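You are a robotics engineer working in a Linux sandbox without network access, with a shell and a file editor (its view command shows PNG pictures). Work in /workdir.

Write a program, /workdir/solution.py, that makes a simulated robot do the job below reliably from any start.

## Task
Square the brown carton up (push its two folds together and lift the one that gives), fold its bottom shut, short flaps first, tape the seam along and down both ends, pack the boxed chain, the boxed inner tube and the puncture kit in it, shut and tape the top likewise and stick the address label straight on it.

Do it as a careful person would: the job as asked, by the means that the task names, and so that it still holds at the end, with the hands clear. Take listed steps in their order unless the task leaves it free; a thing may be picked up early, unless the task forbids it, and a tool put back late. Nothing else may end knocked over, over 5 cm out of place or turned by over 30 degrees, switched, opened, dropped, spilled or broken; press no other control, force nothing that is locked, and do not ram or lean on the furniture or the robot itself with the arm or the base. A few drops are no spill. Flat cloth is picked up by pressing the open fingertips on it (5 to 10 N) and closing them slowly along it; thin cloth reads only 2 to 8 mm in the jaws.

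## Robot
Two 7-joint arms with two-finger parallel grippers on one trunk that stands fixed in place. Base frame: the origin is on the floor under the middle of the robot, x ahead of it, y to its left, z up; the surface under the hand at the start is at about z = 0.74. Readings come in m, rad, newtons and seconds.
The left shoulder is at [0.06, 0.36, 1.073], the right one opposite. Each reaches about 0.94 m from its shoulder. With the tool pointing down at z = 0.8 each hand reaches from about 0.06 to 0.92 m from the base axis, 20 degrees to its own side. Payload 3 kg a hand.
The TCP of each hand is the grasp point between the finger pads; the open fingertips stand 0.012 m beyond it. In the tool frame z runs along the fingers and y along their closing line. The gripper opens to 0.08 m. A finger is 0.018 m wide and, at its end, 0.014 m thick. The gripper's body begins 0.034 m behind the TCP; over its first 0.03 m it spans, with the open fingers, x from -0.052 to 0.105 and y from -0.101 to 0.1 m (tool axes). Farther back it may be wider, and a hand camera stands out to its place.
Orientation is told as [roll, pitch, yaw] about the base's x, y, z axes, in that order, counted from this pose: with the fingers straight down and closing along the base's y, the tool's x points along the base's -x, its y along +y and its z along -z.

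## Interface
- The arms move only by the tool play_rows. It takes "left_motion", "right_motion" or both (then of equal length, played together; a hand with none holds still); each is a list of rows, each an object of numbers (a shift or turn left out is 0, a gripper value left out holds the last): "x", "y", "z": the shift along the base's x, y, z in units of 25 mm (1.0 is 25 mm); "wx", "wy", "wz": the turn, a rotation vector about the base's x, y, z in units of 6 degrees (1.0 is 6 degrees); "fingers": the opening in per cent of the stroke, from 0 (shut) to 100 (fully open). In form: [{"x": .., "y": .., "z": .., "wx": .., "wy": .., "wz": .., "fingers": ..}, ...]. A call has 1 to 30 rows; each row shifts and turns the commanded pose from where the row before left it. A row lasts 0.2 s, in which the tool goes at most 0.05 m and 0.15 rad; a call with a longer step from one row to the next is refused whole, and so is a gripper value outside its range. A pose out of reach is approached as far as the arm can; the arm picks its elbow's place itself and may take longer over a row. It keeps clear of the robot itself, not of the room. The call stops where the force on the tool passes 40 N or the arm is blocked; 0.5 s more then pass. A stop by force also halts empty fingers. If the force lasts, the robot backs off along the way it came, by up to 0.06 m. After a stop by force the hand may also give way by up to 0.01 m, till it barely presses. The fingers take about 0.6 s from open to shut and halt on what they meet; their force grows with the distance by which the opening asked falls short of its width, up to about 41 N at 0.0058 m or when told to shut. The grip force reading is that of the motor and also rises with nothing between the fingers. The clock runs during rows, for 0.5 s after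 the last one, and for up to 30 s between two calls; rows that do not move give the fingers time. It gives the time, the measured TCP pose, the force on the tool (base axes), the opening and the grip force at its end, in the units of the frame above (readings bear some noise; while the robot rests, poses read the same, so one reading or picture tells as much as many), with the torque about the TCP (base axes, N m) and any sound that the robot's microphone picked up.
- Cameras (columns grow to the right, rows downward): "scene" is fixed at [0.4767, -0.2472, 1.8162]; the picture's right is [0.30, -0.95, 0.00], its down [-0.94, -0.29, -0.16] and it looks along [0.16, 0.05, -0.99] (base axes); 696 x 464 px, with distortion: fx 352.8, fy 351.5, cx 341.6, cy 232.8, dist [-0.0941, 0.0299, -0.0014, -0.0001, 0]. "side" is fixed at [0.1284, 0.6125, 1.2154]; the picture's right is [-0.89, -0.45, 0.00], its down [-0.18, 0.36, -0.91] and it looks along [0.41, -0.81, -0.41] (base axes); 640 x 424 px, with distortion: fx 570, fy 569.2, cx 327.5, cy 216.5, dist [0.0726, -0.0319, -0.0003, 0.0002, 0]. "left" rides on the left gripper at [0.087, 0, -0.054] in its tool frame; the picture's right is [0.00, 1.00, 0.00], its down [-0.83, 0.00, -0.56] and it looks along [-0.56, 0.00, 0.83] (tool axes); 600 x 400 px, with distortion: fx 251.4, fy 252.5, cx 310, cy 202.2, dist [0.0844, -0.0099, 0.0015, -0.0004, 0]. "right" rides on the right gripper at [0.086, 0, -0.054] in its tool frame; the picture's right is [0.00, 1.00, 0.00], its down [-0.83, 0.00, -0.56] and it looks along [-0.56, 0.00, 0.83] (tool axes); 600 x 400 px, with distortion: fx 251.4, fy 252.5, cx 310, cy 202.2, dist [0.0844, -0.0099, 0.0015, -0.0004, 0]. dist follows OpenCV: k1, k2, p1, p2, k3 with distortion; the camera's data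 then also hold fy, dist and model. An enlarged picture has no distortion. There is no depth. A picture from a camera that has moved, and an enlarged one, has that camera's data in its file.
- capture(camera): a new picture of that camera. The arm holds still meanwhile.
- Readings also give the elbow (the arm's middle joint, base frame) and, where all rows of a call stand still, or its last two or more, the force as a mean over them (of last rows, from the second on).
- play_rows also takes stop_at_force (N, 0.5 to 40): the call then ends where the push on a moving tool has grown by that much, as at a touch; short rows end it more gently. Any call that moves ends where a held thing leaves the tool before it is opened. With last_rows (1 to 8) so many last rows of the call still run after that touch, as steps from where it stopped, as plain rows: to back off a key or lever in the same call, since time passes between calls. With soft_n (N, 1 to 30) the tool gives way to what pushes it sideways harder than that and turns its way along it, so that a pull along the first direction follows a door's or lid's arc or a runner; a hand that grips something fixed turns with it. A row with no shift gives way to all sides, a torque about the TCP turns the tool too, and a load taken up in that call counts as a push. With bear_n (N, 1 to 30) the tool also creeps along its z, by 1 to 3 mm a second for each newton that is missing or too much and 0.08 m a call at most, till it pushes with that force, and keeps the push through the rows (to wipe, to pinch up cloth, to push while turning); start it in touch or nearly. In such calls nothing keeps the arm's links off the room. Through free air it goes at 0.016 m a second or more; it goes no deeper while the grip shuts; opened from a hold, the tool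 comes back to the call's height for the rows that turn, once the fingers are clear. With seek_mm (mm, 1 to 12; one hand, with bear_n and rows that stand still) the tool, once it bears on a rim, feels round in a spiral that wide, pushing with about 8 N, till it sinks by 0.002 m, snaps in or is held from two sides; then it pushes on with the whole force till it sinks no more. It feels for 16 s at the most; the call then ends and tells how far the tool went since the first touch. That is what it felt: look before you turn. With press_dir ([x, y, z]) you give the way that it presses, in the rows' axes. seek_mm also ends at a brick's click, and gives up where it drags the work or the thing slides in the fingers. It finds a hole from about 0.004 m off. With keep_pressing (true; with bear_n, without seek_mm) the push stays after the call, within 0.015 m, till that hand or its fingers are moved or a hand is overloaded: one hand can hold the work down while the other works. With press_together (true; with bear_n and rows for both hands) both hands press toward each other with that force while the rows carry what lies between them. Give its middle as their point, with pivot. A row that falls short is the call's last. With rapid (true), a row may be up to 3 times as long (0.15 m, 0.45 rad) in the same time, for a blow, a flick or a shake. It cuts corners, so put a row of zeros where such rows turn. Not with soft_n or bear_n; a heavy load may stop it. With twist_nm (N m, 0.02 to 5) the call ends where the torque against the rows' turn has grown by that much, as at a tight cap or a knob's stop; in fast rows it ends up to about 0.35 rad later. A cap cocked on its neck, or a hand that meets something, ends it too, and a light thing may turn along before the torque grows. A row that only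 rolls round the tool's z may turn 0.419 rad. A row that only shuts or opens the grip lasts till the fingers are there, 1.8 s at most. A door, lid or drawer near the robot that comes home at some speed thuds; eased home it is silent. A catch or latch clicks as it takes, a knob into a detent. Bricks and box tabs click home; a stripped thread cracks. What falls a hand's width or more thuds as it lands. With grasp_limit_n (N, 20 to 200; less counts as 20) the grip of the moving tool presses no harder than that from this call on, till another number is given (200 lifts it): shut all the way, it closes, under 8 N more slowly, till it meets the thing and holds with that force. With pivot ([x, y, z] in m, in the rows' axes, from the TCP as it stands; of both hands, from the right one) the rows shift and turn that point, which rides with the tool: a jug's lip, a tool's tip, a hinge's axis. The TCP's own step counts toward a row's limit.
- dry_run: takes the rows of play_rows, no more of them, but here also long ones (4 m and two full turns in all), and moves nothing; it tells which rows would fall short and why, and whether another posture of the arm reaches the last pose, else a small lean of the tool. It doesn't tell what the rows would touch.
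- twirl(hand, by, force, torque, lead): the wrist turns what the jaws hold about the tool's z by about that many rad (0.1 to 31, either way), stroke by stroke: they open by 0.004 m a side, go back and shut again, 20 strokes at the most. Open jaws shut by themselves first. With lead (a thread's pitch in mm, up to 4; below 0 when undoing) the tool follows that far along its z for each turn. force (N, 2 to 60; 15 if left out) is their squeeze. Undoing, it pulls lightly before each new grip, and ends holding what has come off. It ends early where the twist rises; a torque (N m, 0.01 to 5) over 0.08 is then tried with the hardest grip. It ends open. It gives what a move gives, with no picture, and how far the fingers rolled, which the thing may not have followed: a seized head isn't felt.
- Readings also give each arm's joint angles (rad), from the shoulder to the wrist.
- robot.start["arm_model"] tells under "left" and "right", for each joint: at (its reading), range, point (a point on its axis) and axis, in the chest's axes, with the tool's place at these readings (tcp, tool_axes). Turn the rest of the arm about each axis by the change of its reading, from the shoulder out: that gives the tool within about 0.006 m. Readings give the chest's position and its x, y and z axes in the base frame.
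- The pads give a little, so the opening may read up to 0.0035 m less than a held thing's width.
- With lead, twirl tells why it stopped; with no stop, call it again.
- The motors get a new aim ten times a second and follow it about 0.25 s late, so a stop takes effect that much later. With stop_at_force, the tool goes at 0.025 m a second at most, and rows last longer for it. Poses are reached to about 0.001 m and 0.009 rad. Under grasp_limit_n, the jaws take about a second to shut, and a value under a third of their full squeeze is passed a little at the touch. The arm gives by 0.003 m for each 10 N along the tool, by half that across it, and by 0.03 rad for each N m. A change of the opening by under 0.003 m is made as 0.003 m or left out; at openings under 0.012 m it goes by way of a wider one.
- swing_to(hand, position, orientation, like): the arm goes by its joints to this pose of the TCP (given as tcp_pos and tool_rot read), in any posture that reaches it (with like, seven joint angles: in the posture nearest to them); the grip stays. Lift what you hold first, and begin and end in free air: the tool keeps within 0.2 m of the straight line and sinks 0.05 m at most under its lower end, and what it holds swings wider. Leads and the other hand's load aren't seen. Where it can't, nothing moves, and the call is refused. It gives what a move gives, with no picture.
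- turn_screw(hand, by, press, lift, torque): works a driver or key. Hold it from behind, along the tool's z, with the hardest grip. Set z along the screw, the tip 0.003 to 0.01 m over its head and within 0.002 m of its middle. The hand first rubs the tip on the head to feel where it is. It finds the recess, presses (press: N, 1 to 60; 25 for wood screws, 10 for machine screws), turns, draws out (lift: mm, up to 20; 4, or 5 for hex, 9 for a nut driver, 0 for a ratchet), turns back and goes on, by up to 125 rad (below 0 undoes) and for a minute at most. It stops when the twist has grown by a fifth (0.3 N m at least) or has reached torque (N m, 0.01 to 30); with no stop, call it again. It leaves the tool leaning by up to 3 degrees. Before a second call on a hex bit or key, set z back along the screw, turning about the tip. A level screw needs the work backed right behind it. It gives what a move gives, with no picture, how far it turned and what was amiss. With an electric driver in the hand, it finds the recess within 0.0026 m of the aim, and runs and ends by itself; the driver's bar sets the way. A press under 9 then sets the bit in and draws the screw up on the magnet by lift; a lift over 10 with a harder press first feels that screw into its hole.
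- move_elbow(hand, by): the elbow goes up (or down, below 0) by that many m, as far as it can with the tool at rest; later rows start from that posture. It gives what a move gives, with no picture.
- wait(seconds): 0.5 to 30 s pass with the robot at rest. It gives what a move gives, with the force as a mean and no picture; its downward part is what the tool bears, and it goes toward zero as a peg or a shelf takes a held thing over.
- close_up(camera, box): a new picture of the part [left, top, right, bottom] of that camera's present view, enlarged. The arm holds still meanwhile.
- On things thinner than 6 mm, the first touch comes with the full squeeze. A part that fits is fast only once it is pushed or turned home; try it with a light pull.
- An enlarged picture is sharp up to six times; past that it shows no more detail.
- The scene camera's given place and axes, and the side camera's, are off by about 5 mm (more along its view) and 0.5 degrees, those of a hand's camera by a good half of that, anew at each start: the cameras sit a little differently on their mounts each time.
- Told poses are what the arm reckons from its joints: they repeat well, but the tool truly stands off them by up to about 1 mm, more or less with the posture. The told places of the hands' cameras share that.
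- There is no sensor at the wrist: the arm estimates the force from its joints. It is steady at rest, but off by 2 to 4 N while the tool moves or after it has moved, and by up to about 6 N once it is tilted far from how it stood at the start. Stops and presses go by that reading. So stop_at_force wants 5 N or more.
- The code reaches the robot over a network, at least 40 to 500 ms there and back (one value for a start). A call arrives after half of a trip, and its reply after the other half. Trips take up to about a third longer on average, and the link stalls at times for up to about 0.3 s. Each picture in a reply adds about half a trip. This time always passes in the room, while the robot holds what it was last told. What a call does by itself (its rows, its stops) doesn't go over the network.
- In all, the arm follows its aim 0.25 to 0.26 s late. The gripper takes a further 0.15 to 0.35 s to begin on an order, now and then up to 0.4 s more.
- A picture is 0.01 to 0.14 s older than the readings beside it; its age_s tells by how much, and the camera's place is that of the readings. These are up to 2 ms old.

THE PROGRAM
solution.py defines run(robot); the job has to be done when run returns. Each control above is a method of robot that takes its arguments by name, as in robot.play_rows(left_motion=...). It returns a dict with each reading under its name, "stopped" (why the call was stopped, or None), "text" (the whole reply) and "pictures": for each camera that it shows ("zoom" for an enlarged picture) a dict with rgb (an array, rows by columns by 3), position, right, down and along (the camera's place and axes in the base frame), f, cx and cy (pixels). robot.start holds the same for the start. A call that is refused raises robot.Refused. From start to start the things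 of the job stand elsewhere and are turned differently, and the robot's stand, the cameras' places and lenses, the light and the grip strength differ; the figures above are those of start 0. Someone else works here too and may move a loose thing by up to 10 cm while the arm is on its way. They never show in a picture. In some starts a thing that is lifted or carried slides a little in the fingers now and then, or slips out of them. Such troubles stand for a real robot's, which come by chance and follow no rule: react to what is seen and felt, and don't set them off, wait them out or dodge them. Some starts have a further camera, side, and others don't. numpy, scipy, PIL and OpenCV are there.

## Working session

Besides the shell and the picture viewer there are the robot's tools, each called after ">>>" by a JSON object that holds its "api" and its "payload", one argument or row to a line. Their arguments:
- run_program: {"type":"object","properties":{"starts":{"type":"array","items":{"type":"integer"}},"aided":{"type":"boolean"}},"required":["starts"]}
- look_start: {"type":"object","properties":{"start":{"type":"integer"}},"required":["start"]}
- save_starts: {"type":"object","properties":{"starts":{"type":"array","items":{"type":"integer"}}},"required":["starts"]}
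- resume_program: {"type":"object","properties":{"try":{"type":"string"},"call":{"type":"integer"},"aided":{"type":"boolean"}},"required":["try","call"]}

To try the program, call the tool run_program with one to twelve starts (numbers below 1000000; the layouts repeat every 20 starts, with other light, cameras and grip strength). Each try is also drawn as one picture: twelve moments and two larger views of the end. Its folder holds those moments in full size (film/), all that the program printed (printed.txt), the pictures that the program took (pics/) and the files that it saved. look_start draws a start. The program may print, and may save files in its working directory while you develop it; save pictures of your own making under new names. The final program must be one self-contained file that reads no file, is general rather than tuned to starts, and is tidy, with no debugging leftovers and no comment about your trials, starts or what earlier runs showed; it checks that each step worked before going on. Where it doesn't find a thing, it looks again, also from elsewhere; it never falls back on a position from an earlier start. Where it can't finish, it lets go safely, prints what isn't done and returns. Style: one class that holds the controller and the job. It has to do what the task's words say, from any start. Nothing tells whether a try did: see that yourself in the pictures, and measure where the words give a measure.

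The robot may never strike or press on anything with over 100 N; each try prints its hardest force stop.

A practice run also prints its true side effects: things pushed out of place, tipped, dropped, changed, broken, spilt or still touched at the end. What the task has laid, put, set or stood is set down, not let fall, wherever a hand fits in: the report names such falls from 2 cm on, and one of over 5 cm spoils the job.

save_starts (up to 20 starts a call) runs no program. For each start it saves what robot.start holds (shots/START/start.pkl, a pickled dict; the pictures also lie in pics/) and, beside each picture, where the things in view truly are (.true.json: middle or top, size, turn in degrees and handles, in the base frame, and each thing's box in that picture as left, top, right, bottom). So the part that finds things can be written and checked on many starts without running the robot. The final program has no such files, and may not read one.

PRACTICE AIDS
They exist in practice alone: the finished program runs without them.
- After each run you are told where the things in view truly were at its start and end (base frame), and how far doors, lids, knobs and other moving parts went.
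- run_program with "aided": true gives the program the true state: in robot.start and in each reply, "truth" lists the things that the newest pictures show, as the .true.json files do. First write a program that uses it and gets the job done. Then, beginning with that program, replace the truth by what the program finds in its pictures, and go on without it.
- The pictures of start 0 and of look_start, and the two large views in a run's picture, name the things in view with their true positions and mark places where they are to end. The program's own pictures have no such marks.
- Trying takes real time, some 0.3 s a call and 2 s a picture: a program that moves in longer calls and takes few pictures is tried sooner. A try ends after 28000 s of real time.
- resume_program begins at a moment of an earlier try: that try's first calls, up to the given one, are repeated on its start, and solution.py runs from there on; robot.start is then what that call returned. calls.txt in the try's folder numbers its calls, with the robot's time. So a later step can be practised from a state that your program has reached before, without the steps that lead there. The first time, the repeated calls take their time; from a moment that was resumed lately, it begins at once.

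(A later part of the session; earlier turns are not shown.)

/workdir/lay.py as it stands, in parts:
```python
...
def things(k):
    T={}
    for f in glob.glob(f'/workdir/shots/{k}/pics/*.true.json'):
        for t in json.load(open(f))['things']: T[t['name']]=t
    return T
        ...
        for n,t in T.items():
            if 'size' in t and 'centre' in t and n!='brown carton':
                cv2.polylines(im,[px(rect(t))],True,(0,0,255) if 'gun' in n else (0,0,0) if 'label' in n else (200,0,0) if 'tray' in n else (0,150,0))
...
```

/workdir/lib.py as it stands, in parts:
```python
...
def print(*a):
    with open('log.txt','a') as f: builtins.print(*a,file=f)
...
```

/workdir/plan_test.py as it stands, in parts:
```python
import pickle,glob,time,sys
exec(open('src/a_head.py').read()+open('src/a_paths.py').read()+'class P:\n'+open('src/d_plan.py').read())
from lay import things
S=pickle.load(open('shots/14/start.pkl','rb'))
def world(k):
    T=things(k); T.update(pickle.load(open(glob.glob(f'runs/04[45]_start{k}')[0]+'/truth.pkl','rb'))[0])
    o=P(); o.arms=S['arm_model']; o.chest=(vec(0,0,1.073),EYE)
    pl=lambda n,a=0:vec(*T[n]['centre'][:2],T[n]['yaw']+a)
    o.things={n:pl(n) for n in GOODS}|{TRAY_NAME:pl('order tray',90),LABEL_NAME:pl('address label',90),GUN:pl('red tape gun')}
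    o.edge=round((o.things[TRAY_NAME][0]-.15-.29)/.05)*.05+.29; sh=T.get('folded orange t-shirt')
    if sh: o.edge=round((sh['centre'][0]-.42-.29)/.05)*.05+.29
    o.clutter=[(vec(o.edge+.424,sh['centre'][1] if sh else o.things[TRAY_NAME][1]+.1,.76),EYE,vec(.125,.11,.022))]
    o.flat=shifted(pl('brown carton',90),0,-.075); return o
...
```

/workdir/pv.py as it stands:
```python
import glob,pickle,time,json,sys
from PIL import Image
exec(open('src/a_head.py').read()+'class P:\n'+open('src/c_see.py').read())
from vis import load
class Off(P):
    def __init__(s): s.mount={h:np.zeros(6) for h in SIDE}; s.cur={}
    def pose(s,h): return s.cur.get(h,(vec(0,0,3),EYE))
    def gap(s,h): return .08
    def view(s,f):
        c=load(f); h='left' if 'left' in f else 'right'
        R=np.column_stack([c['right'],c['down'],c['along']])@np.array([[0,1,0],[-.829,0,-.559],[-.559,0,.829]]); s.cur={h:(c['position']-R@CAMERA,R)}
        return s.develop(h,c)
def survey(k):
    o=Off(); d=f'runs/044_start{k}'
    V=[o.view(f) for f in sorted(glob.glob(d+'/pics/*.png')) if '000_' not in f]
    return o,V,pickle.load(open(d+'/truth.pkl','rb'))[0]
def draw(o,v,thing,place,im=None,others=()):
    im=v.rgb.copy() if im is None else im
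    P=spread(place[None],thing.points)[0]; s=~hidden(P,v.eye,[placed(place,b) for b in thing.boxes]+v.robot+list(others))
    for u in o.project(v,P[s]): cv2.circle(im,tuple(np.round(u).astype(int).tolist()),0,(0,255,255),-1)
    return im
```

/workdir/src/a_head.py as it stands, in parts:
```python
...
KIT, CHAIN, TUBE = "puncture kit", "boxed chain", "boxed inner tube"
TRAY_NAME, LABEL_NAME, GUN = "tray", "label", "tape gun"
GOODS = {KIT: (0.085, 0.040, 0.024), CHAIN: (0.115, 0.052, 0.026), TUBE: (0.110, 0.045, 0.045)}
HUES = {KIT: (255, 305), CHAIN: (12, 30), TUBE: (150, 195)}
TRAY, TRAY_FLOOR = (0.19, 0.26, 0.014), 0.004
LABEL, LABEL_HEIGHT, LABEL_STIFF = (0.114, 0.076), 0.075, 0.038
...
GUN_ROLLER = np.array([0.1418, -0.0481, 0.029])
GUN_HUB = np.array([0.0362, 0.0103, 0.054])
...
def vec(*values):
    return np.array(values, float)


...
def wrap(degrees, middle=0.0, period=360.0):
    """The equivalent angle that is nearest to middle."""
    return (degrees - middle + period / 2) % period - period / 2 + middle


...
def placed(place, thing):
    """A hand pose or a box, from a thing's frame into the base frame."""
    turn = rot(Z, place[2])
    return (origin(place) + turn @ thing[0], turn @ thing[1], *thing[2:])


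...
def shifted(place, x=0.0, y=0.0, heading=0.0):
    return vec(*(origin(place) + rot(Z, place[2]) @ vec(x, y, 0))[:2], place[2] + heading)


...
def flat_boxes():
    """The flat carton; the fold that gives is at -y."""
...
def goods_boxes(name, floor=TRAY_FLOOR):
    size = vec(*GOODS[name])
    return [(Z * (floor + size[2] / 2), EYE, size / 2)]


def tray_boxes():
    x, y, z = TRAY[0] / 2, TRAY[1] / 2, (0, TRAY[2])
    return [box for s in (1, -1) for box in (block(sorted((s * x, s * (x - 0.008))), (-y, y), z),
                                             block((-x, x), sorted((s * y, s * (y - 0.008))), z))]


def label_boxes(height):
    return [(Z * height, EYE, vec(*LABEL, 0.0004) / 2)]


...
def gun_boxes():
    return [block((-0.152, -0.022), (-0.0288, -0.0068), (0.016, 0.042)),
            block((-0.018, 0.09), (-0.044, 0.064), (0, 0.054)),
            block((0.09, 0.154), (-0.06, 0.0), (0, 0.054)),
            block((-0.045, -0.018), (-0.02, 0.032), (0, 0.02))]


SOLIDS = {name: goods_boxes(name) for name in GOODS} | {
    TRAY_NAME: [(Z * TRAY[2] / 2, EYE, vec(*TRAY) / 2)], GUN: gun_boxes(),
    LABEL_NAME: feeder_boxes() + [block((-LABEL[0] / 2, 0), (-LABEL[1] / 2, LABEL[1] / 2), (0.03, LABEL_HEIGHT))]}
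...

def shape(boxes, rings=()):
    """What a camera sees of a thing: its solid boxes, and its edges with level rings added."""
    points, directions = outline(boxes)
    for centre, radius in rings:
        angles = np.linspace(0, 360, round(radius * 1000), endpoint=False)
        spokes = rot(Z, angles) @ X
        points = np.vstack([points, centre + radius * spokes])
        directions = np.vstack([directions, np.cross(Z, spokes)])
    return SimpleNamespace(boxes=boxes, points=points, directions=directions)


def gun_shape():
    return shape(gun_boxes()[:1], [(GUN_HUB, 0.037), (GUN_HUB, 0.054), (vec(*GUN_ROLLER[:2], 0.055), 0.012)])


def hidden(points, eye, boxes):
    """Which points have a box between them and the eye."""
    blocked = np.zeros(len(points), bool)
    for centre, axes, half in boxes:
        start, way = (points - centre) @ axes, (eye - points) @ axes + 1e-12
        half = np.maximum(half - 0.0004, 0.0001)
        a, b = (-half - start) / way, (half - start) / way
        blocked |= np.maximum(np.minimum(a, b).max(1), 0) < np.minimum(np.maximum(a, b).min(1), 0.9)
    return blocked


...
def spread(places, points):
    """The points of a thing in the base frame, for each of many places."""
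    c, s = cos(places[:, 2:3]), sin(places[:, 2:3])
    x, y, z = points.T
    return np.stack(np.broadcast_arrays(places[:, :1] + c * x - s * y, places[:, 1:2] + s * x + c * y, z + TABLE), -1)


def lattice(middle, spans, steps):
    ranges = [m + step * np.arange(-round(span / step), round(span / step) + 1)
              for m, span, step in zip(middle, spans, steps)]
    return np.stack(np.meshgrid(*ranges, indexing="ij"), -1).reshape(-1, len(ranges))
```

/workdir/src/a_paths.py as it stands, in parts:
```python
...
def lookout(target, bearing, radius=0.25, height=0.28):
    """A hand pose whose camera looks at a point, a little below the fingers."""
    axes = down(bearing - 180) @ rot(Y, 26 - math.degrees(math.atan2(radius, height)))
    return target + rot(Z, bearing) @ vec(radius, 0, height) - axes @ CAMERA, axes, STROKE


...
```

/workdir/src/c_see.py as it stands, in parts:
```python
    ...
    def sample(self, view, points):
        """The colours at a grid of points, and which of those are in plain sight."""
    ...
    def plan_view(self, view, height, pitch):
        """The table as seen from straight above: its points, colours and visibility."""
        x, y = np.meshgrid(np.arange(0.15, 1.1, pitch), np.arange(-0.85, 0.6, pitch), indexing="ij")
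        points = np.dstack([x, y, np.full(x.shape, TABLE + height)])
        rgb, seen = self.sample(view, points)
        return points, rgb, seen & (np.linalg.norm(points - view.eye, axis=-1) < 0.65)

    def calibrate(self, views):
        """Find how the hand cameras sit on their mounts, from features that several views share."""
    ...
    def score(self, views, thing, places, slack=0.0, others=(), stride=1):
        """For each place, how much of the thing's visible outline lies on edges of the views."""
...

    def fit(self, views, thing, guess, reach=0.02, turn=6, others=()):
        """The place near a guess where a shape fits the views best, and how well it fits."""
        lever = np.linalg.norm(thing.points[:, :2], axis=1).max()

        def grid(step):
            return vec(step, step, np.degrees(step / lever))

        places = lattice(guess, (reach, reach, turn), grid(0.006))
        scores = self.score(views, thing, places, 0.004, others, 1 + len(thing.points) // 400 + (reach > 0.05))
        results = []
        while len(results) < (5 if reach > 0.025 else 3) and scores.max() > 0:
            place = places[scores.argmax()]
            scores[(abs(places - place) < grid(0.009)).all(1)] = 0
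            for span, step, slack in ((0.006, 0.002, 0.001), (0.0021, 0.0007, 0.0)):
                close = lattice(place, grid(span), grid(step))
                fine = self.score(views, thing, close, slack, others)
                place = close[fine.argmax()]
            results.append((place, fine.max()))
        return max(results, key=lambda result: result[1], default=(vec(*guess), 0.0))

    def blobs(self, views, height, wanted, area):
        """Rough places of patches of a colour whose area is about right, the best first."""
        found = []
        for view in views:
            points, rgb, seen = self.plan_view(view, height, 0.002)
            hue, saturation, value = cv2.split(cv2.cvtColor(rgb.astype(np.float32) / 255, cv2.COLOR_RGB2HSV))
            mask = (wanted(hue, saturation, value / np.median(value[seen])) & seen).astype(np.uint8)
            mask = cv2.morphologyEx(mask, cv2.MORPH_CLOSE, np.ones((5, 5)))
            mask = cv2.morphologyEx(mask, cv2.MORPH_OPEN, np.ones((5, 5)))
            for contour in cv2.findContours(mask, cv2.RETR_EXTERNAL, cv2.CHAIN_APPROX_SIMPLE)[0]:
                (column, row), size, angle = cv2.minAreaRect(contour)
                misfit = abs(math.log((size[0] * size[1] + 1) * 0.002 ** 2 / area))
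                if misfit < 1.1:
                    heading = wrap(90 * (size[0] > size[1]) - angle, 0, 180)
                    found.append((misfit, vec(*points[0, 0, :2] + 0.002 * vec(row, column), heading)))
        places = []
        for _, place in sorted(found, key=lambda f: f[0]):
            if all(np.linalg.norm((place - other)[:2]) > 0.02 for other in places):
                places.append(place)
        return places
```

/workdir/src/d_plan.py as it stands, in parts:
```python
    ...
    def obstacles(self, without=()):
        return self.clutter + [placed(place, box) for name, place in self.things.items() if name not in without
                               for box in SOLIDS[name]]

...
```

View /workdir/v/a.png

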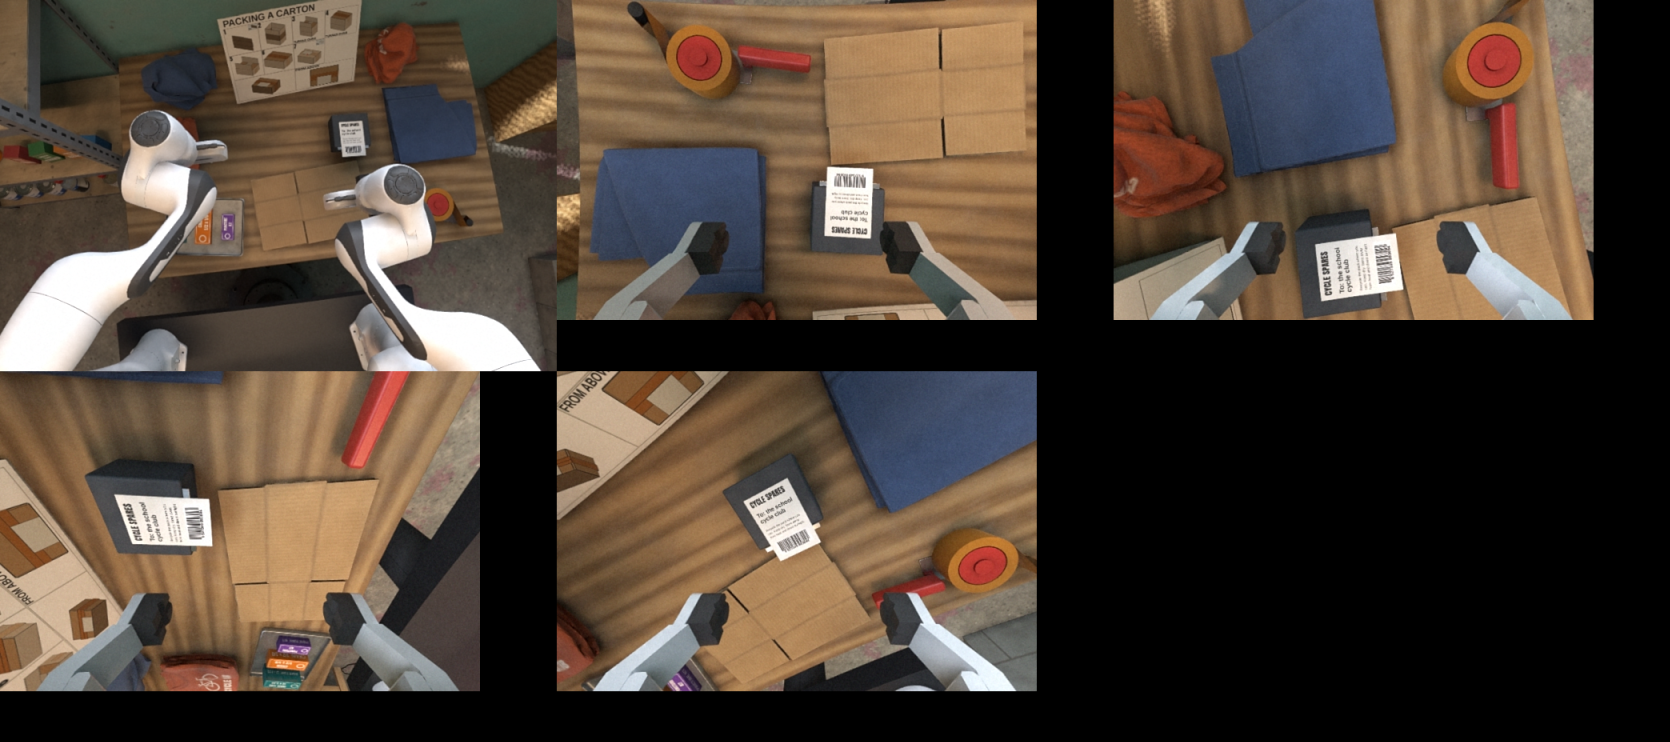

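```bash
cd /workdir; python3 - <<'E'
s=open('src/c_see.py').read()
a=s.index('    def fit(self'); 
s=s[:a]+'''    def fit(self, views, thing, guess, reach=0.02, turn=6, others=()):
        """The place near a guess where a shape fits the views best, and how well it fits."""
        lever = np.linalg.norm(thing.points[:, :2], axis=1).max()

        def grid(step):
            return vec(step, step, np.degrees(step / lever))

        steps = [0.009, 0.0045, 0.002, 0.0007][reach < 0.05:]
        places = lattice(guess, (reach, reach, turn), grid(steps[0]))
        scores = self.score(views, thing, places, 0.7 * steps[0], others, 1 + int(len(thing.points) * steps[0] / 1.5))
        results = []
        while len(results) < (3 if reach < 0.05 else 8) and scores.max() > 0:
            place = places[scores.argmax()]
            scores[(abs(places - place) < grid(1.6 * steps[0])).all(1)] = 0
            for span, step in zip(steps, steps[1:]):
                close = lattice(place, grid(span), grid(step))
                fine = self.score(views, thing, close, 0.7 * step * (step > 0.001), others)
                place = close[fine.argmax()]
            results.append((place, fine.max()))
        return max(results, key=lambda result: result[1], default=(vec(*guess), 0.0))

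    @staticmethod
    def patches(points, rgb, seen, wanted):
        """The places and sizes of the rectangles round the patches of a colour in a plan view."""
        hue, saturation, value = cv2.split(cv2.cvtColor(rgb.astype(np.float32) / 255, cv2.COLOR_RGB2HSV))
        mask = (wanted(hue, saturation, value / np.median(value[seen])) & seen).astype(np.uint8)
        mask = cv2.morphologyEx(mask, cv2.MORPH_CLOSE, np.ones((5, 5)))
        mask = cv2.morphologyEx(mask, cv2.MORPH_OPEN, np.ones((5, 5)))
        pitch = points[1, 0, 0] - points[0, 0, 0]
        for contour in cv2.findContours(mask, cv2.RETR_EXTERNAL, cv2.CHAIN_APPROX_SIMPLE)[0]:
            (column, row), size, angle = cv2.minAreaRect(contour)
            heading = wrap(90 * (size[0] > size[1]) - angle, 0, 180)
            yield vec(*points[0, 0, :2] + pitch * vec(row, column), heading), pitch * (np.sort(size)[::-1] + 1)

    def search(self, name, views):
        """The best place for a small thing anywhere in the views, and how well it fits there."""
        looks, found = LOOKS[name], []
        centre, _, half = looks.shape.boxes[0]
        for view in views:
            for place, size in self.patches(*self.plan_view(view, centre[2] + half[2], 0.002), looks.colour):
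                found.append((abs(np.log(size / (2 * half[:2]))).sum(), place))
        guesses = []
        for misfit, place in sorted(found, key=lambda f: f[0]):
            if misfit < 1.3 and len(guesses) < 4 and all(np.linalg.norm((place - other)[:2]) > 0.015 for other in guesses):
                guesses.append(place)
        fits = [self.fit(views, looks.shape, shifted(place + (0, 0, flip), *-centre[:2]), 0.014, 12)
                for place in guesses for flip in ((0, 180) if name == GUN else (0,))]
        return max(fits, key=lambda f: f[1], default=(None, 0.0))

    def read_table(self, views):
        """Find the table's front edge, and the heaps of cloth that the hands have to keep off."""
        layers = [self.plan_view(view, 0.0, 0.004) for view in views]
        points, seen = layers[0][0], np.array([layer[2] for layer in layers])
        colours = np.ma.array([layer[1] for layer in layers], mask=np.repeat(~seen[..., None], 3, -1))
        rgb, seen = np.ma.median(colours, axis=0).filled(0).astype(np.uint8), seen.any(0)
        hue, saturation, _ = cv2.split(cv2.cvtColor(rgb.astype(np.float32) / 255, cv2.COLOR_RGB2HSV))
        middle = seen & (abs(points[..., 1] + 0.12) < 0.4)
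        wood = (middle & (abs(hue - 30) < 14) & (saturation > 0.33)).sum(1) / (middle.sum(1) + 20)
        self.edge = points[np.argmax(np.convolve(wood > 0.5, np.ones(6), "valid") == 6), 0, 0]
        self.clutter = [placed(place, (Z * 0.021, EYE, vec(*size, 0.042) / 2))
                        for place, size in self.patches(points, rgb, seen, cloth_colour) if size[1] > 0.11]

'''
open('src/c_see.py','w').write(s)
s=open('src/a_head.py').read()
s=s.replace('''HUES = {KIT: (255, 305), CHAIN: (12, 30), TUBE: (150, 195)}
''','')
s=s.replace('''def hidden(''','''def tint(hue, span, saturation):
    return lambda h, s, v: (abs(wrap(h - hue)) < span) & (s > saturation)


def cloth_colour(h, s, v):
    return tint(10, 12, 0.55)(h, s, v) | tint(220, 25, 0.25)(h, s, v)


LOOKS = {name: SimpleNamespace(shape=form, colour=colour) for name, form, colour in (
    (KIT, shape(goods_boxes(KIT)), tint(278, 30, 0.2)),
    (CHAIN, shape(goods_boxes(CHAIN)), tint(19, 10, 0.62)),
    (TUBE, shape(goods_boxes(TUBE)), tint(175, 30, 0.2)),
    (GUN, gun_shape(), tint(0, 13, 0.5)),
    (LABEL_NAME, shape(label_boxes(LABEL_HEIGHT)), lambda h, s, v: (s < 0.28) & (v > 1.15)))}


def hidden(''',1)
open('src/a_head.py','w').write(s)
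s=open('src/a_paths.py').read()
s=s.replace("looks at a point, a little below the fingers.","looks at a point, which it sees clear of the fingers.")
open('src/a_paths.py','w').write(s)
s=open('pv.py').read()
s=s.replace("d=f'runs/044_start{k}'","d=glob.glob(f'runs/04[45]_start{k}')[0]")
open('pv.py','w').write(s)
E
cat > t.py <<'E'
from pv import *
from lay import things
for k in map(int,sys.argv[1:]):
    o,V,T=survey(k); T=things(k)|T; t0=time.time(); o.calibrate(V); out=f'{k}:'
    def rep(n,pq,tn,a=0,per=180,off=0):
        p,q=pq
        if p is None: return f' {n[-5:]} NONE'
        if tn not in T: return f' {n[-5:]} {p.round(3)} q{q:.2f}'
        t=shifted(vec(*T[tn]['centre'][:2],T[tn]['yaw']+a),0,off); return f' {n[-5:]} {np.linalg.norm((p-t)[:2])*1000:.0f}/{wrap(p[2]-t[2],0,per):.0f} q{q:.2f}'
    R={}
    for n,tn,a,per in [(n,n,0,180) for n in GOODS]+[(GUN,'red tape gun',0,360),(LABEL_NAME,'address label',90,180)]:
        R[n]=o.search(n,V); out+=rep(n,R[n],tn,a,per)
    t1=time.time(); o.read_table(V)
    out+=rep('tray',o.fit(V,shape(tray_boxes()),R[CHAIN][0],.03,8,[placed(R[n][0],b) for n in GOODS for b in SOLIDS[n]]),'order tray',90)
    t2=time.time(); out+=rep('flat',o.fit(V[::1],shape(flat_boxes()),vec(o.edge+.19,-.17,0),.17,33),'brown carton',90,360,-.075)
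    print(out,f'edge {o.edge:.3f}',[((c[:2]).round(2).tolist(),(2*h[:2]).round(2).tolist()) for c,a,h in o.clutter],f't {t1-t0:.0f} {t2-t1:.0f} {time.time()-t2:.0f}',flush=True)
E
export OMP_NUM_THREADS=1; (python3 t.py 0 1 2 3 4 10 11 12 13 14 > p1.txt 2>&1 &  python3 t.py 5 6 7 8 9 15 16 17 18 19 > p2.txt 2>&1; wait); cat p1.txt p2.txt
```

```text
0: e kit 1/0 q0.53 chain 51/0 q0.24  tube 1/1 q0.54 e gun 2/-0 q0.53 label 1/0 q0.54 tray 14/1 q0.26 flat 3/-0 q0.33 edge 0.346 [([0.97, 0.15], [0.18, 0.11]), ([0.77, 0.21], [0.26, 0.23]), ([0.83, -0.69], [0.42, 0.33])] t 14 1 7
1: e kit 2/0 q0.53 chain 2/-0 q0.48  tube 4/-0 q0.40 e gun 0/0 q0.45 label 0/0 q0.51 tray 3/-1 q0.29 flat 2/-0 q0.32 edge 0.498 [([0.91, 0.32], [0.23, 0.22]), ([0.91, -0.61], [0.32, 0.26])] t 12 1 6
2: e kit 1/1 q0.49 chain 0/-0 q0.49  tube 1/-0 q0.40 e gun 1/0 q0.48 label 1/-1 q0.46 tray 1/0 q0.29 flat 3/-0 q0.35 edge 0.394 [([0.82, 0.32], [0.26, 0.23]), ([0.86, -0.59], [0.36, 0.36])] t 10 1 6
3: e kit 1/0 q0.54 chain 1/-1 q0.50  tube 1/-1 q0.41 e gun 0/-1 q0.51 label 0/1 q0.65 tray 4/-0 q0.33 flat 0/0 q0.32 edge 0.446 [([0.87, 0.32], [0.26, 0.23]), ([0.86, -0.61], [0.32, 0.27])] t 10 1 6
4: e kit 1/0 q0.61 chain 1/0 q0.56  tube 1/0 q0.47 e gun 1/-0 q0.48 label 0/-0 q0.62 tray 3/0 q0.30 flat 2/-0 q0.34 edge 0.394 [([0.82, 0.26], [0.26, 0.23]), ([0.86, -0.64], [0.36, 0.36])] t 9 1 6
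10: e kit 1/-1 q0.49 chain 1/0 q0.43  tube 1/-1 q0.47 e gun 1/-0 q0.44 label 1/-0 q0.52 tray 4/-0 q0.31 flat 4/-0 q0.29 edge 0.446 [([0.87, 0.32], [0.26, 0.23]), ([0.89, -0.61], [0.32, 0.31])] t 11 1 6
11: e kit 1/-0 q0.49 chain 1/-0 q0.44  tube 1/-1 q0.48 e gun 1/-0 q0.46 label 2/1 q0.49 tray 2/-1 q0.29 flat 2/0 q0.31 edge 0.394 [([0.82, 0.37], [0.25, 0.23]), ([0.87, -0.54], [0.38, 0.36])] t 11 1 6
12: e kit 1/1 q0.61 chain 30/-89 q0.23  tube 0/0 q0.46 e gun [  0.419  -0.562 263.078] q0.52 label 0/0 q0.54 tray 47/-90 q0.21 flat 1/-0 q0.33 edge 0.298 [([0.94, 0.19], [0.24, 0.16]), ([0.71, 0.26], [0.25, 0.23]), ([0.81, -0.65], [0.5, 0.35])] t 12 1 7
13: e kit 2/2 q0.49 chain 1/0 q0.48  tube 1/0 q0.46 e gun 2/-0 q0.51 label 2/0 q0.48 tray 1/0 q0.31 flat 2/0 q0.33 edge 0.398 [([0.82, 0.21], [0.26, 0.23]), ([0.85, -0.69], [0.34, 0.32])] t 12 1 6
14: e kit 1/1 q0.55 chain 1/0 q0.56  tube 0/-0 q0.42 e gun 0/-0 q0.46 label 1/-0 q0.57 tray 2/0 q0.32 flat 2/-1 q0.32 edge 0.398 [([0.82, 0.32], [0.26, 0.23]), ([0.87, -0.6], [0.38, 0.36])] t 10 1 6
5: e kit 1/-1 q0.58 chain 1/-0 q0.53  tube 2/-0 q0.46 e gun 2/-0 q0.54 label 1/-0 q0.56 tray 8/-0 q0.32 flat 4/0 q0.32 edge 0.294 [([0.96, -0.56], [0.2, 0.16]), ([0.94, 0.16], [0.14, 0.12]), ([0.71, 0.26], [0.25, 0.24]), ([0.71, -0.66], [0.33, 0.29])] t 14 1 6
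6: e kit 1/-0 q0.60 chain 1/-0 q0.55  tube 1/-0 q0.46 e gun 1/-1 q0.49 label 1/0 q0.58 tray 2/0 q0.31 flat 2/0 q0.32 edge 0.494 [([0.91, 0.26], [0.24, 0.22]), ([0.9, -0.66], [0.32, 0.24])] t 12 1 6
7: e kit 1/-0 q0.50 chain 1/-0 q0.55  tube 1/-0 q0.47 e gun 1/-1 q0.47 label 1/-1 q0.48 tray 2/-0 q0.30 flat 1/0 q0.31 edge 0.498 [([0.91, 0.2], [0.23, 0.23]), ([0.9, -0.7], [0.3, 0.24])] t 10 1 6
8: e kit 1/1 q0.49 chain 1/1 q0.48  tube 1/-0 q0.47 e gun 1/-0 q0.48 label 1/0 q0.48 tray 3/0 q0.37 flat 2/0 q0.35 edge 0.398 [([0.82, 0.37], [0.26, 0.23]), ([0.87, -0.54], [0.38, 0.36])] t 11 1 6
9: e kit 1/0 q0.56 chain 0/1 q0.55  tube 1/0 q0.44 e gun 1/1 q0.46 label 1/0 q0.59 tray 9/-0 q0.33 flat 3/-1 q0.31 edge 0.298 [([0.94, 0.24], [0.24, 0.15]), ([0.72, 0.32], [0.26, 0.23]), ([0.81, -0.6], [0.51, 0.34])] t 9 1 6
15: e kit 1/0 q0.59 chain 1/0 q0.49  tube 0/0 q0.48 e gun 3/-0 q0.52 label 2/1 q0.52 tray 8/-0 q0.33 flat 3/0 q0.34 edge 0.394 [([0.82, 0.21], [0.25, 0.23]), ([0.85, -0.68], [0.35, 0.34])] t 10 1 6
16: e kit 2/0 q0.54 chain 766/-56 q0.17  tube 2/0 q0.52 e gun 1/-0 q0.45 label 1/0 q0.58 tray 745/-50 q0.08 flat 0/-0 q0.34 edge 0.346 [([0.97, 0.15], [0.17, 0.12]), ([0.77, 0.21], [0.26, 0.23]), ([0.83, -0.68], [0.41, 0.34])] t 10 1 7
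17: e kit 1/-0 q0.56 chain 1/0 q0.51  tube 2/0 q0.40 e gun 1/-1 q0.48 label 2/0 q0.58 tray 5/0 q0.32 flat 3/0 q0.30 edge 0.494 [([0.91, 0.26], [0.23, 0.23]), ([0.91, -0.66], [0.31, 0.25])] t 14 1 6
18: e kit 3/1 q0.46 chain 2/-1 q0.49  tube 2/-1 q0.51 e gun 2/0 q0.46 label 1/-0 q0.58 tray 7/-1 q0.30 flat 2/-0 q0.34 edge 0.350 [([0.77, 0.37], [0.26, 0.23]), ([0.84, -0.54], [0.43, 0.36])] t 12 1 6
19: e kit 1/2 q0.43 chain 1/-1 q0.43  tube 2/-1 q0.49 e gun 2/-0 q0.43 label 1/0 q0.52 tray 2/-1 q0.33 flat 3/0 q0.31 edge 0.446 [([0.87, 0.37], [0.26, 0.23]), ([0.84, -0.56], [0.31, 0.23])] t 10 1 7
```

```bash
cd /workdir; cat > t.py <<'E'
from pv import *
from lay import things
ims=[]
for k in range(20):
    o,V,T=survey(k); T=things(k)|T; p=vec(*T[CHAIN]['centre']); 
    P,rgb,seen=o.plan_view(V[0],.03,.002); hsv=cv2.cvtColor(rgb.astype(np.float32)/255,cv2.COLOR_RGB2HSV)
    m=(abs(P[...,0]-p[0])<.04)&(abs(P[...,1]-p[1])<.018); w=(abs(P[...,0]-p[0])<.04)&(abs(P[...,1]-p[1]+.5)<.3)&seen
    print(k,np.percentile(hsv[m],[25,50,75],axis=0).T[:2].round(2).tolist(),'wood',np.percentile(hsv[w],[5,50,95],axis=0).T[:2].round(2).tolist())
    if k in(0,12,16): 
        i,j=np.argwhere(m).mean(0).astype(int); c=rgb[i-70:i+110,j-90:j+90]; mk=LOOKS[CHAIN].colour(*cv2.split(hsv))[i-70:i+110,j-90:j+90]; ims.append(np.vstack([c,c*mk[...,None]]))
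Image.fromarray(np.hstack(ims)).resize((1080,720)).save('v/a.png')
E
python3 t.py | sed 's/\(\.[0-9][0-9]\)[0-9]*/\1/g'
```

```text
0 [[24.56, 32.35, 45.71], [0.06, 0.18, 0.38]] wood [[30.71, 31.54, 32.53], [0.43, 0.44, 0.45]]
1 [[24.25, 24.67, 25.03], [0.43, 0.71, 0.83]] wood [[29.51, 30.4, 31.2], [0.44, 0.45, 0.47]]
2 [[23.48, 24.21, 27.42], [0.39, 0.62, 0.72]] wood [[30.0, 30.95, 31.91], [0.45, 0.47, 0.48]]
3 [[24.0, 24.37, 26.11], [0.43, 0.72, 0.83]] wood [[28.09, 29.05, 30.0], [0.47, 0.48, 0.5]]
4 [[24.67, 27.05, 30.09], [0.27, 0.36, 0.48]] wood [[30.0, 30.71, 31.43], [0.5, 0.51, 0.52]]
5 [[26.57, 33.27, 53.85], [0.18, 0.38, 0.57]] wood [[30.76, 31.58, 32.35], [0.51, 0.52, 0.53]]
6 [[23.08, 23.56, 24.0], [0.46, 0.71, 0.83]] wood [[27.84, 28.75, 29.69], [0.5, 0.51, 0.52]]
7 [[28.12, 28.87, 36.42], [0.37, 0.68, 0.76]] wood [[32.0, 32.73, 33.53], [0.44, 0.46, 0.47]]
8 [[24.08, 24.53, 25.29], [0.45, 0.74, 0.8]] wood [[30.38, 31.43, 32.41], [0.47, 0.48, 0.49]]
9 [[22.6, 23.49, 27.61], [0.39, 0.57, 0.7]] wood [[30.0, 31.18, 32.31], [0.5, 0.52, 0.53]]
10 [[23.73, 24.34, 24.92], [0.44, 0.69, 0.82]] wood [[30.0, 30.97, 31.61], [0.48, 0.49, 0.51]]
11 [[25.21, 25.86, 26.97], [0.44, 0.77, 0.84]] wood [[30.34, 31.5, 32.93], [0.46, 0.47, 0.49]]
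12 [[27.97, 31.47, 51.19], [0.15, 0.35, 0.53]] wood [[33.23, 35.08, 36.92], [0.41, 0.43, 0.45]]
13 [[23.4, 24.15, 26.0], [0.32, 0.43, 0.54]] wood [[28.73, 29.61, 30.39], [0.46, 0.47, 0.48]]
14 [[24.92, 25.46, 28.45], [0.42, 0.68, 0.75]] wood [[30.68, 31.72, 32.73], [0.45, 0.46, 0.47]]
15 [[24.46, 25.47, 30.69], [0.35, 0.5, 0.63]] wood [[30.65, 31.61, 32.61], [0.49, 0.5, 0.51]]
16 [[34.44, 42.61, 78.5], [0.03, 0.13, 0.22]] wood [[30.0, 30.71, 31.64], [0.48, 0.5, 0.51]]
17 [[23.11, 23.82, 24.39], [0.45, 0.7, 0.84]] wood [[26.76, 28.64, 29.32], [0.46, 0.48, 0.49]]
18 [[24.85, 25.66, 26.37], [0.38, 0.67, 0.82]] wood [[30.37, 31.06, 31.76], [0.4, 0.42, 0.43]]
19 [[23.49, 24.06, 24.85], [0.46, 0.75, 0.83]] wood [[27.2, 29.05, 29.69], [0.48, 0.49, 0.51]]
```

View /workdir/v/a.png

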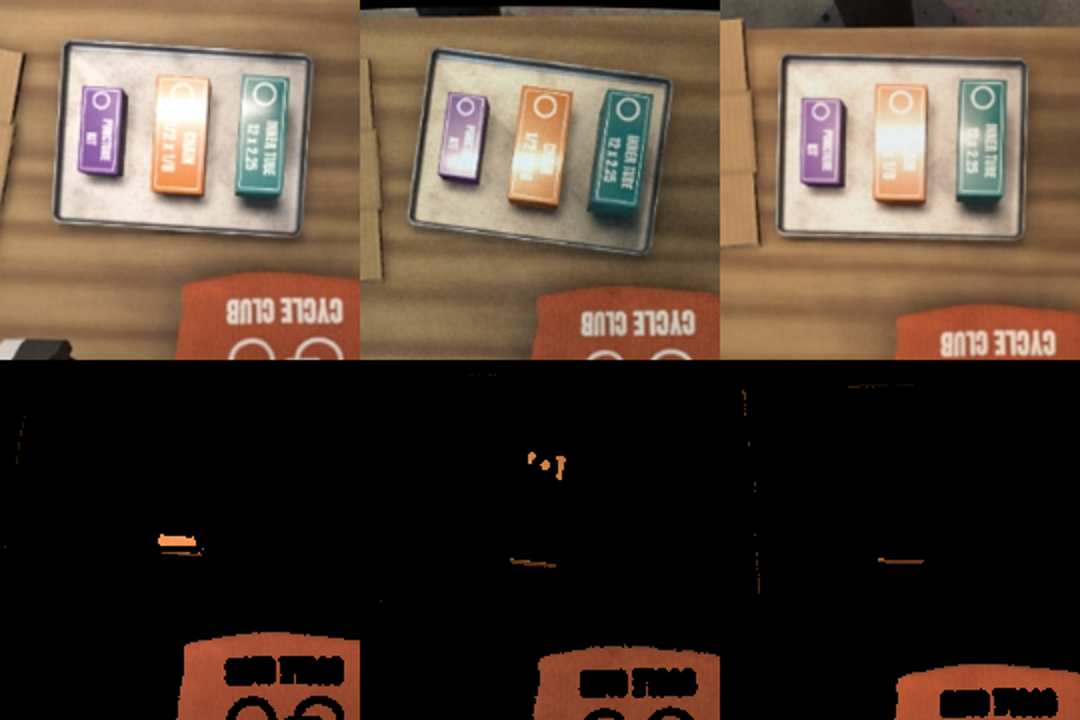

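```bash
cd /workdir; python3 - <<'E'
s=open('src/a_head.py').read()
s=s.replace('''def shape(boxes, rings=()):
    """What a camera sees of a thing: its solid boxes, and its edges with level rings added."""''','''def shape(boxes, rings=(), colour=None):
    """What a camera sees of a thing: solid boxes, edges (also level rings) and the first box's colour."""''')
s=s.replace("return SimpleNamespace(boxes=boxes, points=points, directions=directions)","return SimpleNamespace(boxes=boxes, points=points, directions=directions, colour=colour)")
a=s.index('def gun_shape'); b=s.index('def tint')
s=s[:a]+s[b:]
a=s.index('LOOKS = {'); b=s.index('def hidden')
s=s[:a]+'''SHAPES = {
    KIT: shape(goods_boxes(KIT), colour=tint(278, 35, 0.15)),
    CHAIN: shape(goods_boxes(CHAIN), colour=lambda h, s, v: tint(24, 12, 0.2)(h, s, v) & (v * (0.3 + s) > 1.05)),
    TUBE: shape(goods_boxes(TUBE), colour=tint(175, 35, 0.15)),
    GUN: shape(gun_boxes()[:1], [(GUN_HUB, 0.037), (GUN_HUB, 0.054), (vec(*GUN_ROLLER[:2], 0.055), 0.012)], tint(0, 13, 0.45)),
    LABEL_NAME: shape(label_boxes(LABEL_HEIGHT), colour=lambda h, s, v: (s < 0.28) & (v > 1.15)),
    TRAY_NAME: shape(tray_boxes()),
    FLAT: shape(flat_boxes())}


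'''+s[b:]
s=s.replace('''TRAY_NAME, LABEL_NAME, GUN = "tray", "label", "tape gun"''','''TRAY_NAME, LABEL_NAME, GUN, FLAT = "tray", "label", "tape gun", "flat carton"''')
open('src/a_head.py','w').write(s)

s=open('src/c_see.py').read()
s=s.replace("            results.append((place, fine.max()))\n","            results.append((place, fine.max() * self.colour_match(views, thing, place)))\n")
s=s.replace('''    def fit(self''','''    def colour_match(self, views, thing, place):
        """1 if enough of a thing's top has its colour at this place, and less if not."""
        if thing.colour is None:
            return 1.0
        centre, _, half = thing.boxes[0]
        top = spread(place[None], centre + lattice((0, 0, 1), (0.9, 0.9, 0), (0.15, 0.15, 1)) * half)
        matches = [0.0]
        for view in views:
            rgb, seen = self.sample(view, top)
            if seen.mean() > 0.3:
                matches.append(thing.colour(*colours_of(rgb, np.median(view.rgb[::8, ::8].max(-1))))[seen].mean())
        return min(1.0, 0.4 + 3 * max(matches))

    def fit(self''')
s=s.replace('''        hue, saturation, value = cv2.split(cv2.cvtColor(rgb.astype(np.float32) / 255, cv2.COLOR_RGB2HSV))
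        mask = (wanted(hue, saturation, value / np.median(value[seen])) & seen).astype(np.uint8)
''','''        mask = (wanted(*colours_of(rgb, np.median(rgb[seen].max(-1)))) & seen).astype(np.uint8)
''')
s=s.replace('''        hue, saturation, _ = cv2.split(cv2.cvtColor(rgb.astype(np.float32) / 255, cv2.COLOR_RGB2HSV))
        middle = seen & (abs(points[..., 1] + 0.12) < 0.4)
        wood = (middle & (abs(hue - 30) < 14) & (saturation > 0.33)).sum(1) / (middle.sum(1) + 20)
        self.edge = points[np.argmax(np.convolve(wood > 0.5, np.ones(6), "valid") == 6), 0, 0]
''','''        middle = seen & (abs(points[..., 1] + 0.12) < 0.4)
        wood = (middle & tint(30, 14, 0.33)(*colours_of(rgb, 1))).sum(1) / (middle.sum(1) + 20)
        self.edge = points[np.argmax(np.convolve(wood > 0.5, np.ones(6), "valid") == 6), 0, 0] - 0.004
''')
a=s.index('    def search('); b=s.index('    def read_table')
s=s[:a]+'''    def guesses(self, views, thing):
        """Rough places of a thing, from patches of its colour that have about its size."""
        found, (centre, _, half) = [], thing.boxes[0]
        for view in views:
            for place, size in self.patches(*self.plan_view(view, centre[2] + half[2], 0.002), thing.colour):
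                found.append((abs(np.log(size / (2 * half[:2]))).sum(), place))
        places = []
        for misfit, place in sorted(found, key=lambda f: f[0]):
            if misfit < 1.3 and all(np.linalg.norm((place - other)[:2]) > 0.015 for other in places):
                places.append(place)
        return [shifted(place + (0, 0, flip), *-centre[:2]) for place in places[:4]
                for flip in ((0, 180) if centre[0] else (0,))]

    def recognise(self, name, views, hint, thing=None):
        """Where a thing is in the views, or None: first near the hint, then wherever else it may be."""
        thing = thing or SHAPES[name]
        others = self.obstacles(without=(name, TRAY_NAME))
        enough = 0.36 if thing.colour else 0.24
        place, quality = self.fit(views, thing, hint, 0.014, 6, others)
        if quality < enough * 1.15:
            fits = [self.fit(views, thing, guess, 0.014, 12, others)
                    for guess in (self.guesses(views, thing) if thing.colour else ())]
            if max([q for _, q in fits], default=0) < enough:
                fits.append(self.fit(views, thing, hint, 0.15, 35, others))
            place, quality = max(fits + [(place, quality)], key=lambda f: f[1])
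        self.quality = quality
        return vec(*place[:2], wrap(place[2], -90) if name == GUN else wrap(place[2], 0, 180)) if quality >= 0.85 * enough else None

'''+s[b:]
open('src/c_see.py','w').write(s)
s=open('src/a_head.py').read()
s=s.replace('''def tint(''','''def colours_of(rgb, usual):
    """Hue, saturation, and brightness as a multiple of the usual one."""
    hue, saturation, value = cv2.split(cv2.cvtColor(rgb.astype(np.float32), cv2.COLOR_RGB2HSV))
    return hue, saturation, value / usual


def tint(''',1)
open('src/a_head.py','w').write(s)
s=open('pv.py').read()
s=s.replace("open('src/a_head.py').read()+'class P:\\n'+open('src/c_see.py').read()","open('src/a_head.py').read()+open('src/a_paths.py').read()+'class P:\\n'+open('src/c_see.py').read()+open('src/d_plan.py').read()").replace("s.cur={}","s.cur={}; s.things={}; s.clutter=[]")
open('pv.py','w').write(s)
E
cat > t.py <<'E'
from pv import *
from lay import things
for k in map(int,sys.argv[1:]):
    o,V,T=survey(k); T=things(k)|T; t0=time.time(); o.calibrate(V); o.read_table(V); out=f'{k}:'
    for n,tn,a,per,hint in [(n,n,0,180,(.15,.2,0)) for n in (KIT,TUBE,CHAIN)]+[(GUN,'red tape gun',0,360,(.14,-.53,-90)),(LABEL_NAME,'address label',90,180,(.35,-.34,0)),(TRAY_NAME,'order tray',90,180,0),(FLAT,'brown carton',90,360,(.18,-.17,0))]:
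        known=[p for m,p in o.things.items() if m in GOODS]
        hint=np.mean(known,0) if known and n in(*GOODS,TRAY_NAME) else vec(o.edge,0,0)+hint
        p=o.recognise(n,V,hint); q=o.quality
        if p is None: out+=f' {n[-5:]} NONE {q:.2f}'; continue
        if n!=FLAT: o.things[n]=p
        if tn not in T: continue
        t=shifted(vec(*T[tn]['centre'][:2],T[tn]['yaw']+a),0,-.075*(n==FLAT)); out+=f' {n[-5:]} {np.linalg.norm((p-t)[:2])*1000:.0f}/{wrap(p[2]-t[2],0,per):.0f} q{q:.2f}'
    print(out,f't {time.time()-t0:.0f}',flush=True)
E
export OMP_NUM_THREADS=1; (python3 t.py 0 1 2 3 4 10 11 12 13 14 > p1.txt 2>&1 &  python3 t.py 5 6 7 8 9 15 16 17 18 19 > p2.txt 2>&1; wait); cat p1.txt p2.txt
```

```text
0: e kit 1/0 q0.53  tube 1/1 q0.54 chain 1/1 q0.57 e gun 1/-0 q0.52 label 1/0 q0.54 tray 8/1 q0.34 arton 3/-0 q0.33 t 24
1: e kit 1/1 q0.53  tube 3/-0 q0.40 chain 2/-0 q0.49 e gun 0/0 q0.45 label 0/-0 q0.51 tray 3/-1 q0.29 arton 2/-0 q0.32 t 21
2: e kit 1/1 q0.49  tube 1/-0 q0.39 chain 0/0 q0.49 e gun 1/0 q0.48 label 1/-1 q0.46 tray 1/0 q0.29 arton 3/-0 q0.36 t 17
3: e kit 1/1 q0.55  tube 1/-1 q0.41 chain 1/-0 q0.52 e gun 0/-1 q0.51 label 0/1 q0.65 tray 4/-0 q0.33 arton 1/0 q0.33 t 16
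4: e kit 1/0 q0.61  tube 1/0 q0.46 chain 2/0 q0.57 e gun 1/-0 q0.48 label 0/-0 q0.62 tray 8/0 q0.32 arton 1/-0 q0.34 t 16
10: e kit 1/-0 q0.49  tube 1/-0 q0.46 chain 0/0 q0.44 e gun 1/-0 q0.44 label 2/-0 q0.51 tray 4/-0 q0.32 arton 5/-0 q0.30 t 17
11: e kit 1/-0 q0.49  tube 1/-0 q0.46 chain 1/-0 q0.46 e gun 2/-1 q0.46 label 2/1 q0.49 tray 2/-1 q0.29 arton 2/0 q0.31 t 19
12: e kit 1/0 q0.61  tube 1/1 q0.46 chain 1/0 q0.53 label 0/0 q0.54 tray 4/0 q0.29 arton 4/-0 q0.28 t 12
13: e kit 1/2 q0.50  tube 1/-0 q0.46 chain 1/1 q0.49 e gun 1/-0 q0.51 label 2/0 q0.48 tray 1/0 q0.31 arton 2/1 q0.33 t 18
14: e kit 1/1 q0.54  tube 0/0 q0.42 chain 1/0 q0.57 e gun 0/-0 q0.46 label 1/-0 q0.57 tray 1/0 q0.32 arton 2/-1 q0.33 t 10
5: e kit 1/-1 q0.58  tube 1/-0 q0.47 chain 1/-0 q0.55 e gun 2/-0 q0.54 label 1/-0 q0.56 tray 8/-0 q0.32 arton 3/0 q0.32 t 23
6: e kit 0/-0 q0.60  tube 1/0 q0.44 chain 1/0 q0.55 e gun 1/-1 q0.49 label 1/-0 q0.58 tray 1/0 q0.31 arton 2/1 q0.32 t 19
7: e kit 1/-0 q0.50  tube 1/-0 q0.47 chain 1/-0 q0.56 e gun 1/-1 q0.47 label 1/-1 q0.48 tray 2/-0 q0.30 arton 1/0 q0.31 t 19
8: e kit 1/1 q0.49  tube 1/-0 q0.47 chain 1/0 q0.49 e gun 1/-0 q0.48 label 1/0 q0.48 tray 3/0 q0.37 arton 2/-0 q0.35 t 18
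9: e kit 1/0 q0.56  tube 1/0 q0.44 chain 1/-0 q0.57 e gun 1/1 q0.46 label 1/0 q0.59 tray 9/-0 q0.33 arton 2/-1 q0.31 t 18
15: e kit 1/0 q0.59  tube 0/0 q0.48 chain 0/0 q0.51 e gun 3/-0 q0.52 label 2/1 q0.52 tray 8/-0 q0.32 arton 3/0 q0.34 t 17
16: e kit 2/0 q0.54  tube 4/0 q0.41 chain 1/0 q0.56 e gun 1/-0 q0.45 label 1/0 q0.58 tray 8/0 q0.35 arton 0/0 q0.34 t 17
17: e kit 1/-0 q0.55  tube 2/0 q0.41 chain 1/0 q0.51 e gun 1/-1 q0.48 label 2/-0 q0.58 tray 5/0 q0.32 arton 3/0 q0.31 t 17
18: e kit 3/1 q0.46  tube 1/-1 q0.51 chain 2/-1 q0.50 e gun 2/0 q0.46 label 1/-0 q0.58 tray 7/-1 q0.30 arton 3/-0 q0.34 t 18
19: e kit 2/2 q0.43  tube 2/-0 q0.50 chain 1/-1 q0.46 e gun 2/-0 q0.43 label 1/0 q0.52 tray 3/-1 q0.33 arton 3/0 q0.31 t 16
```

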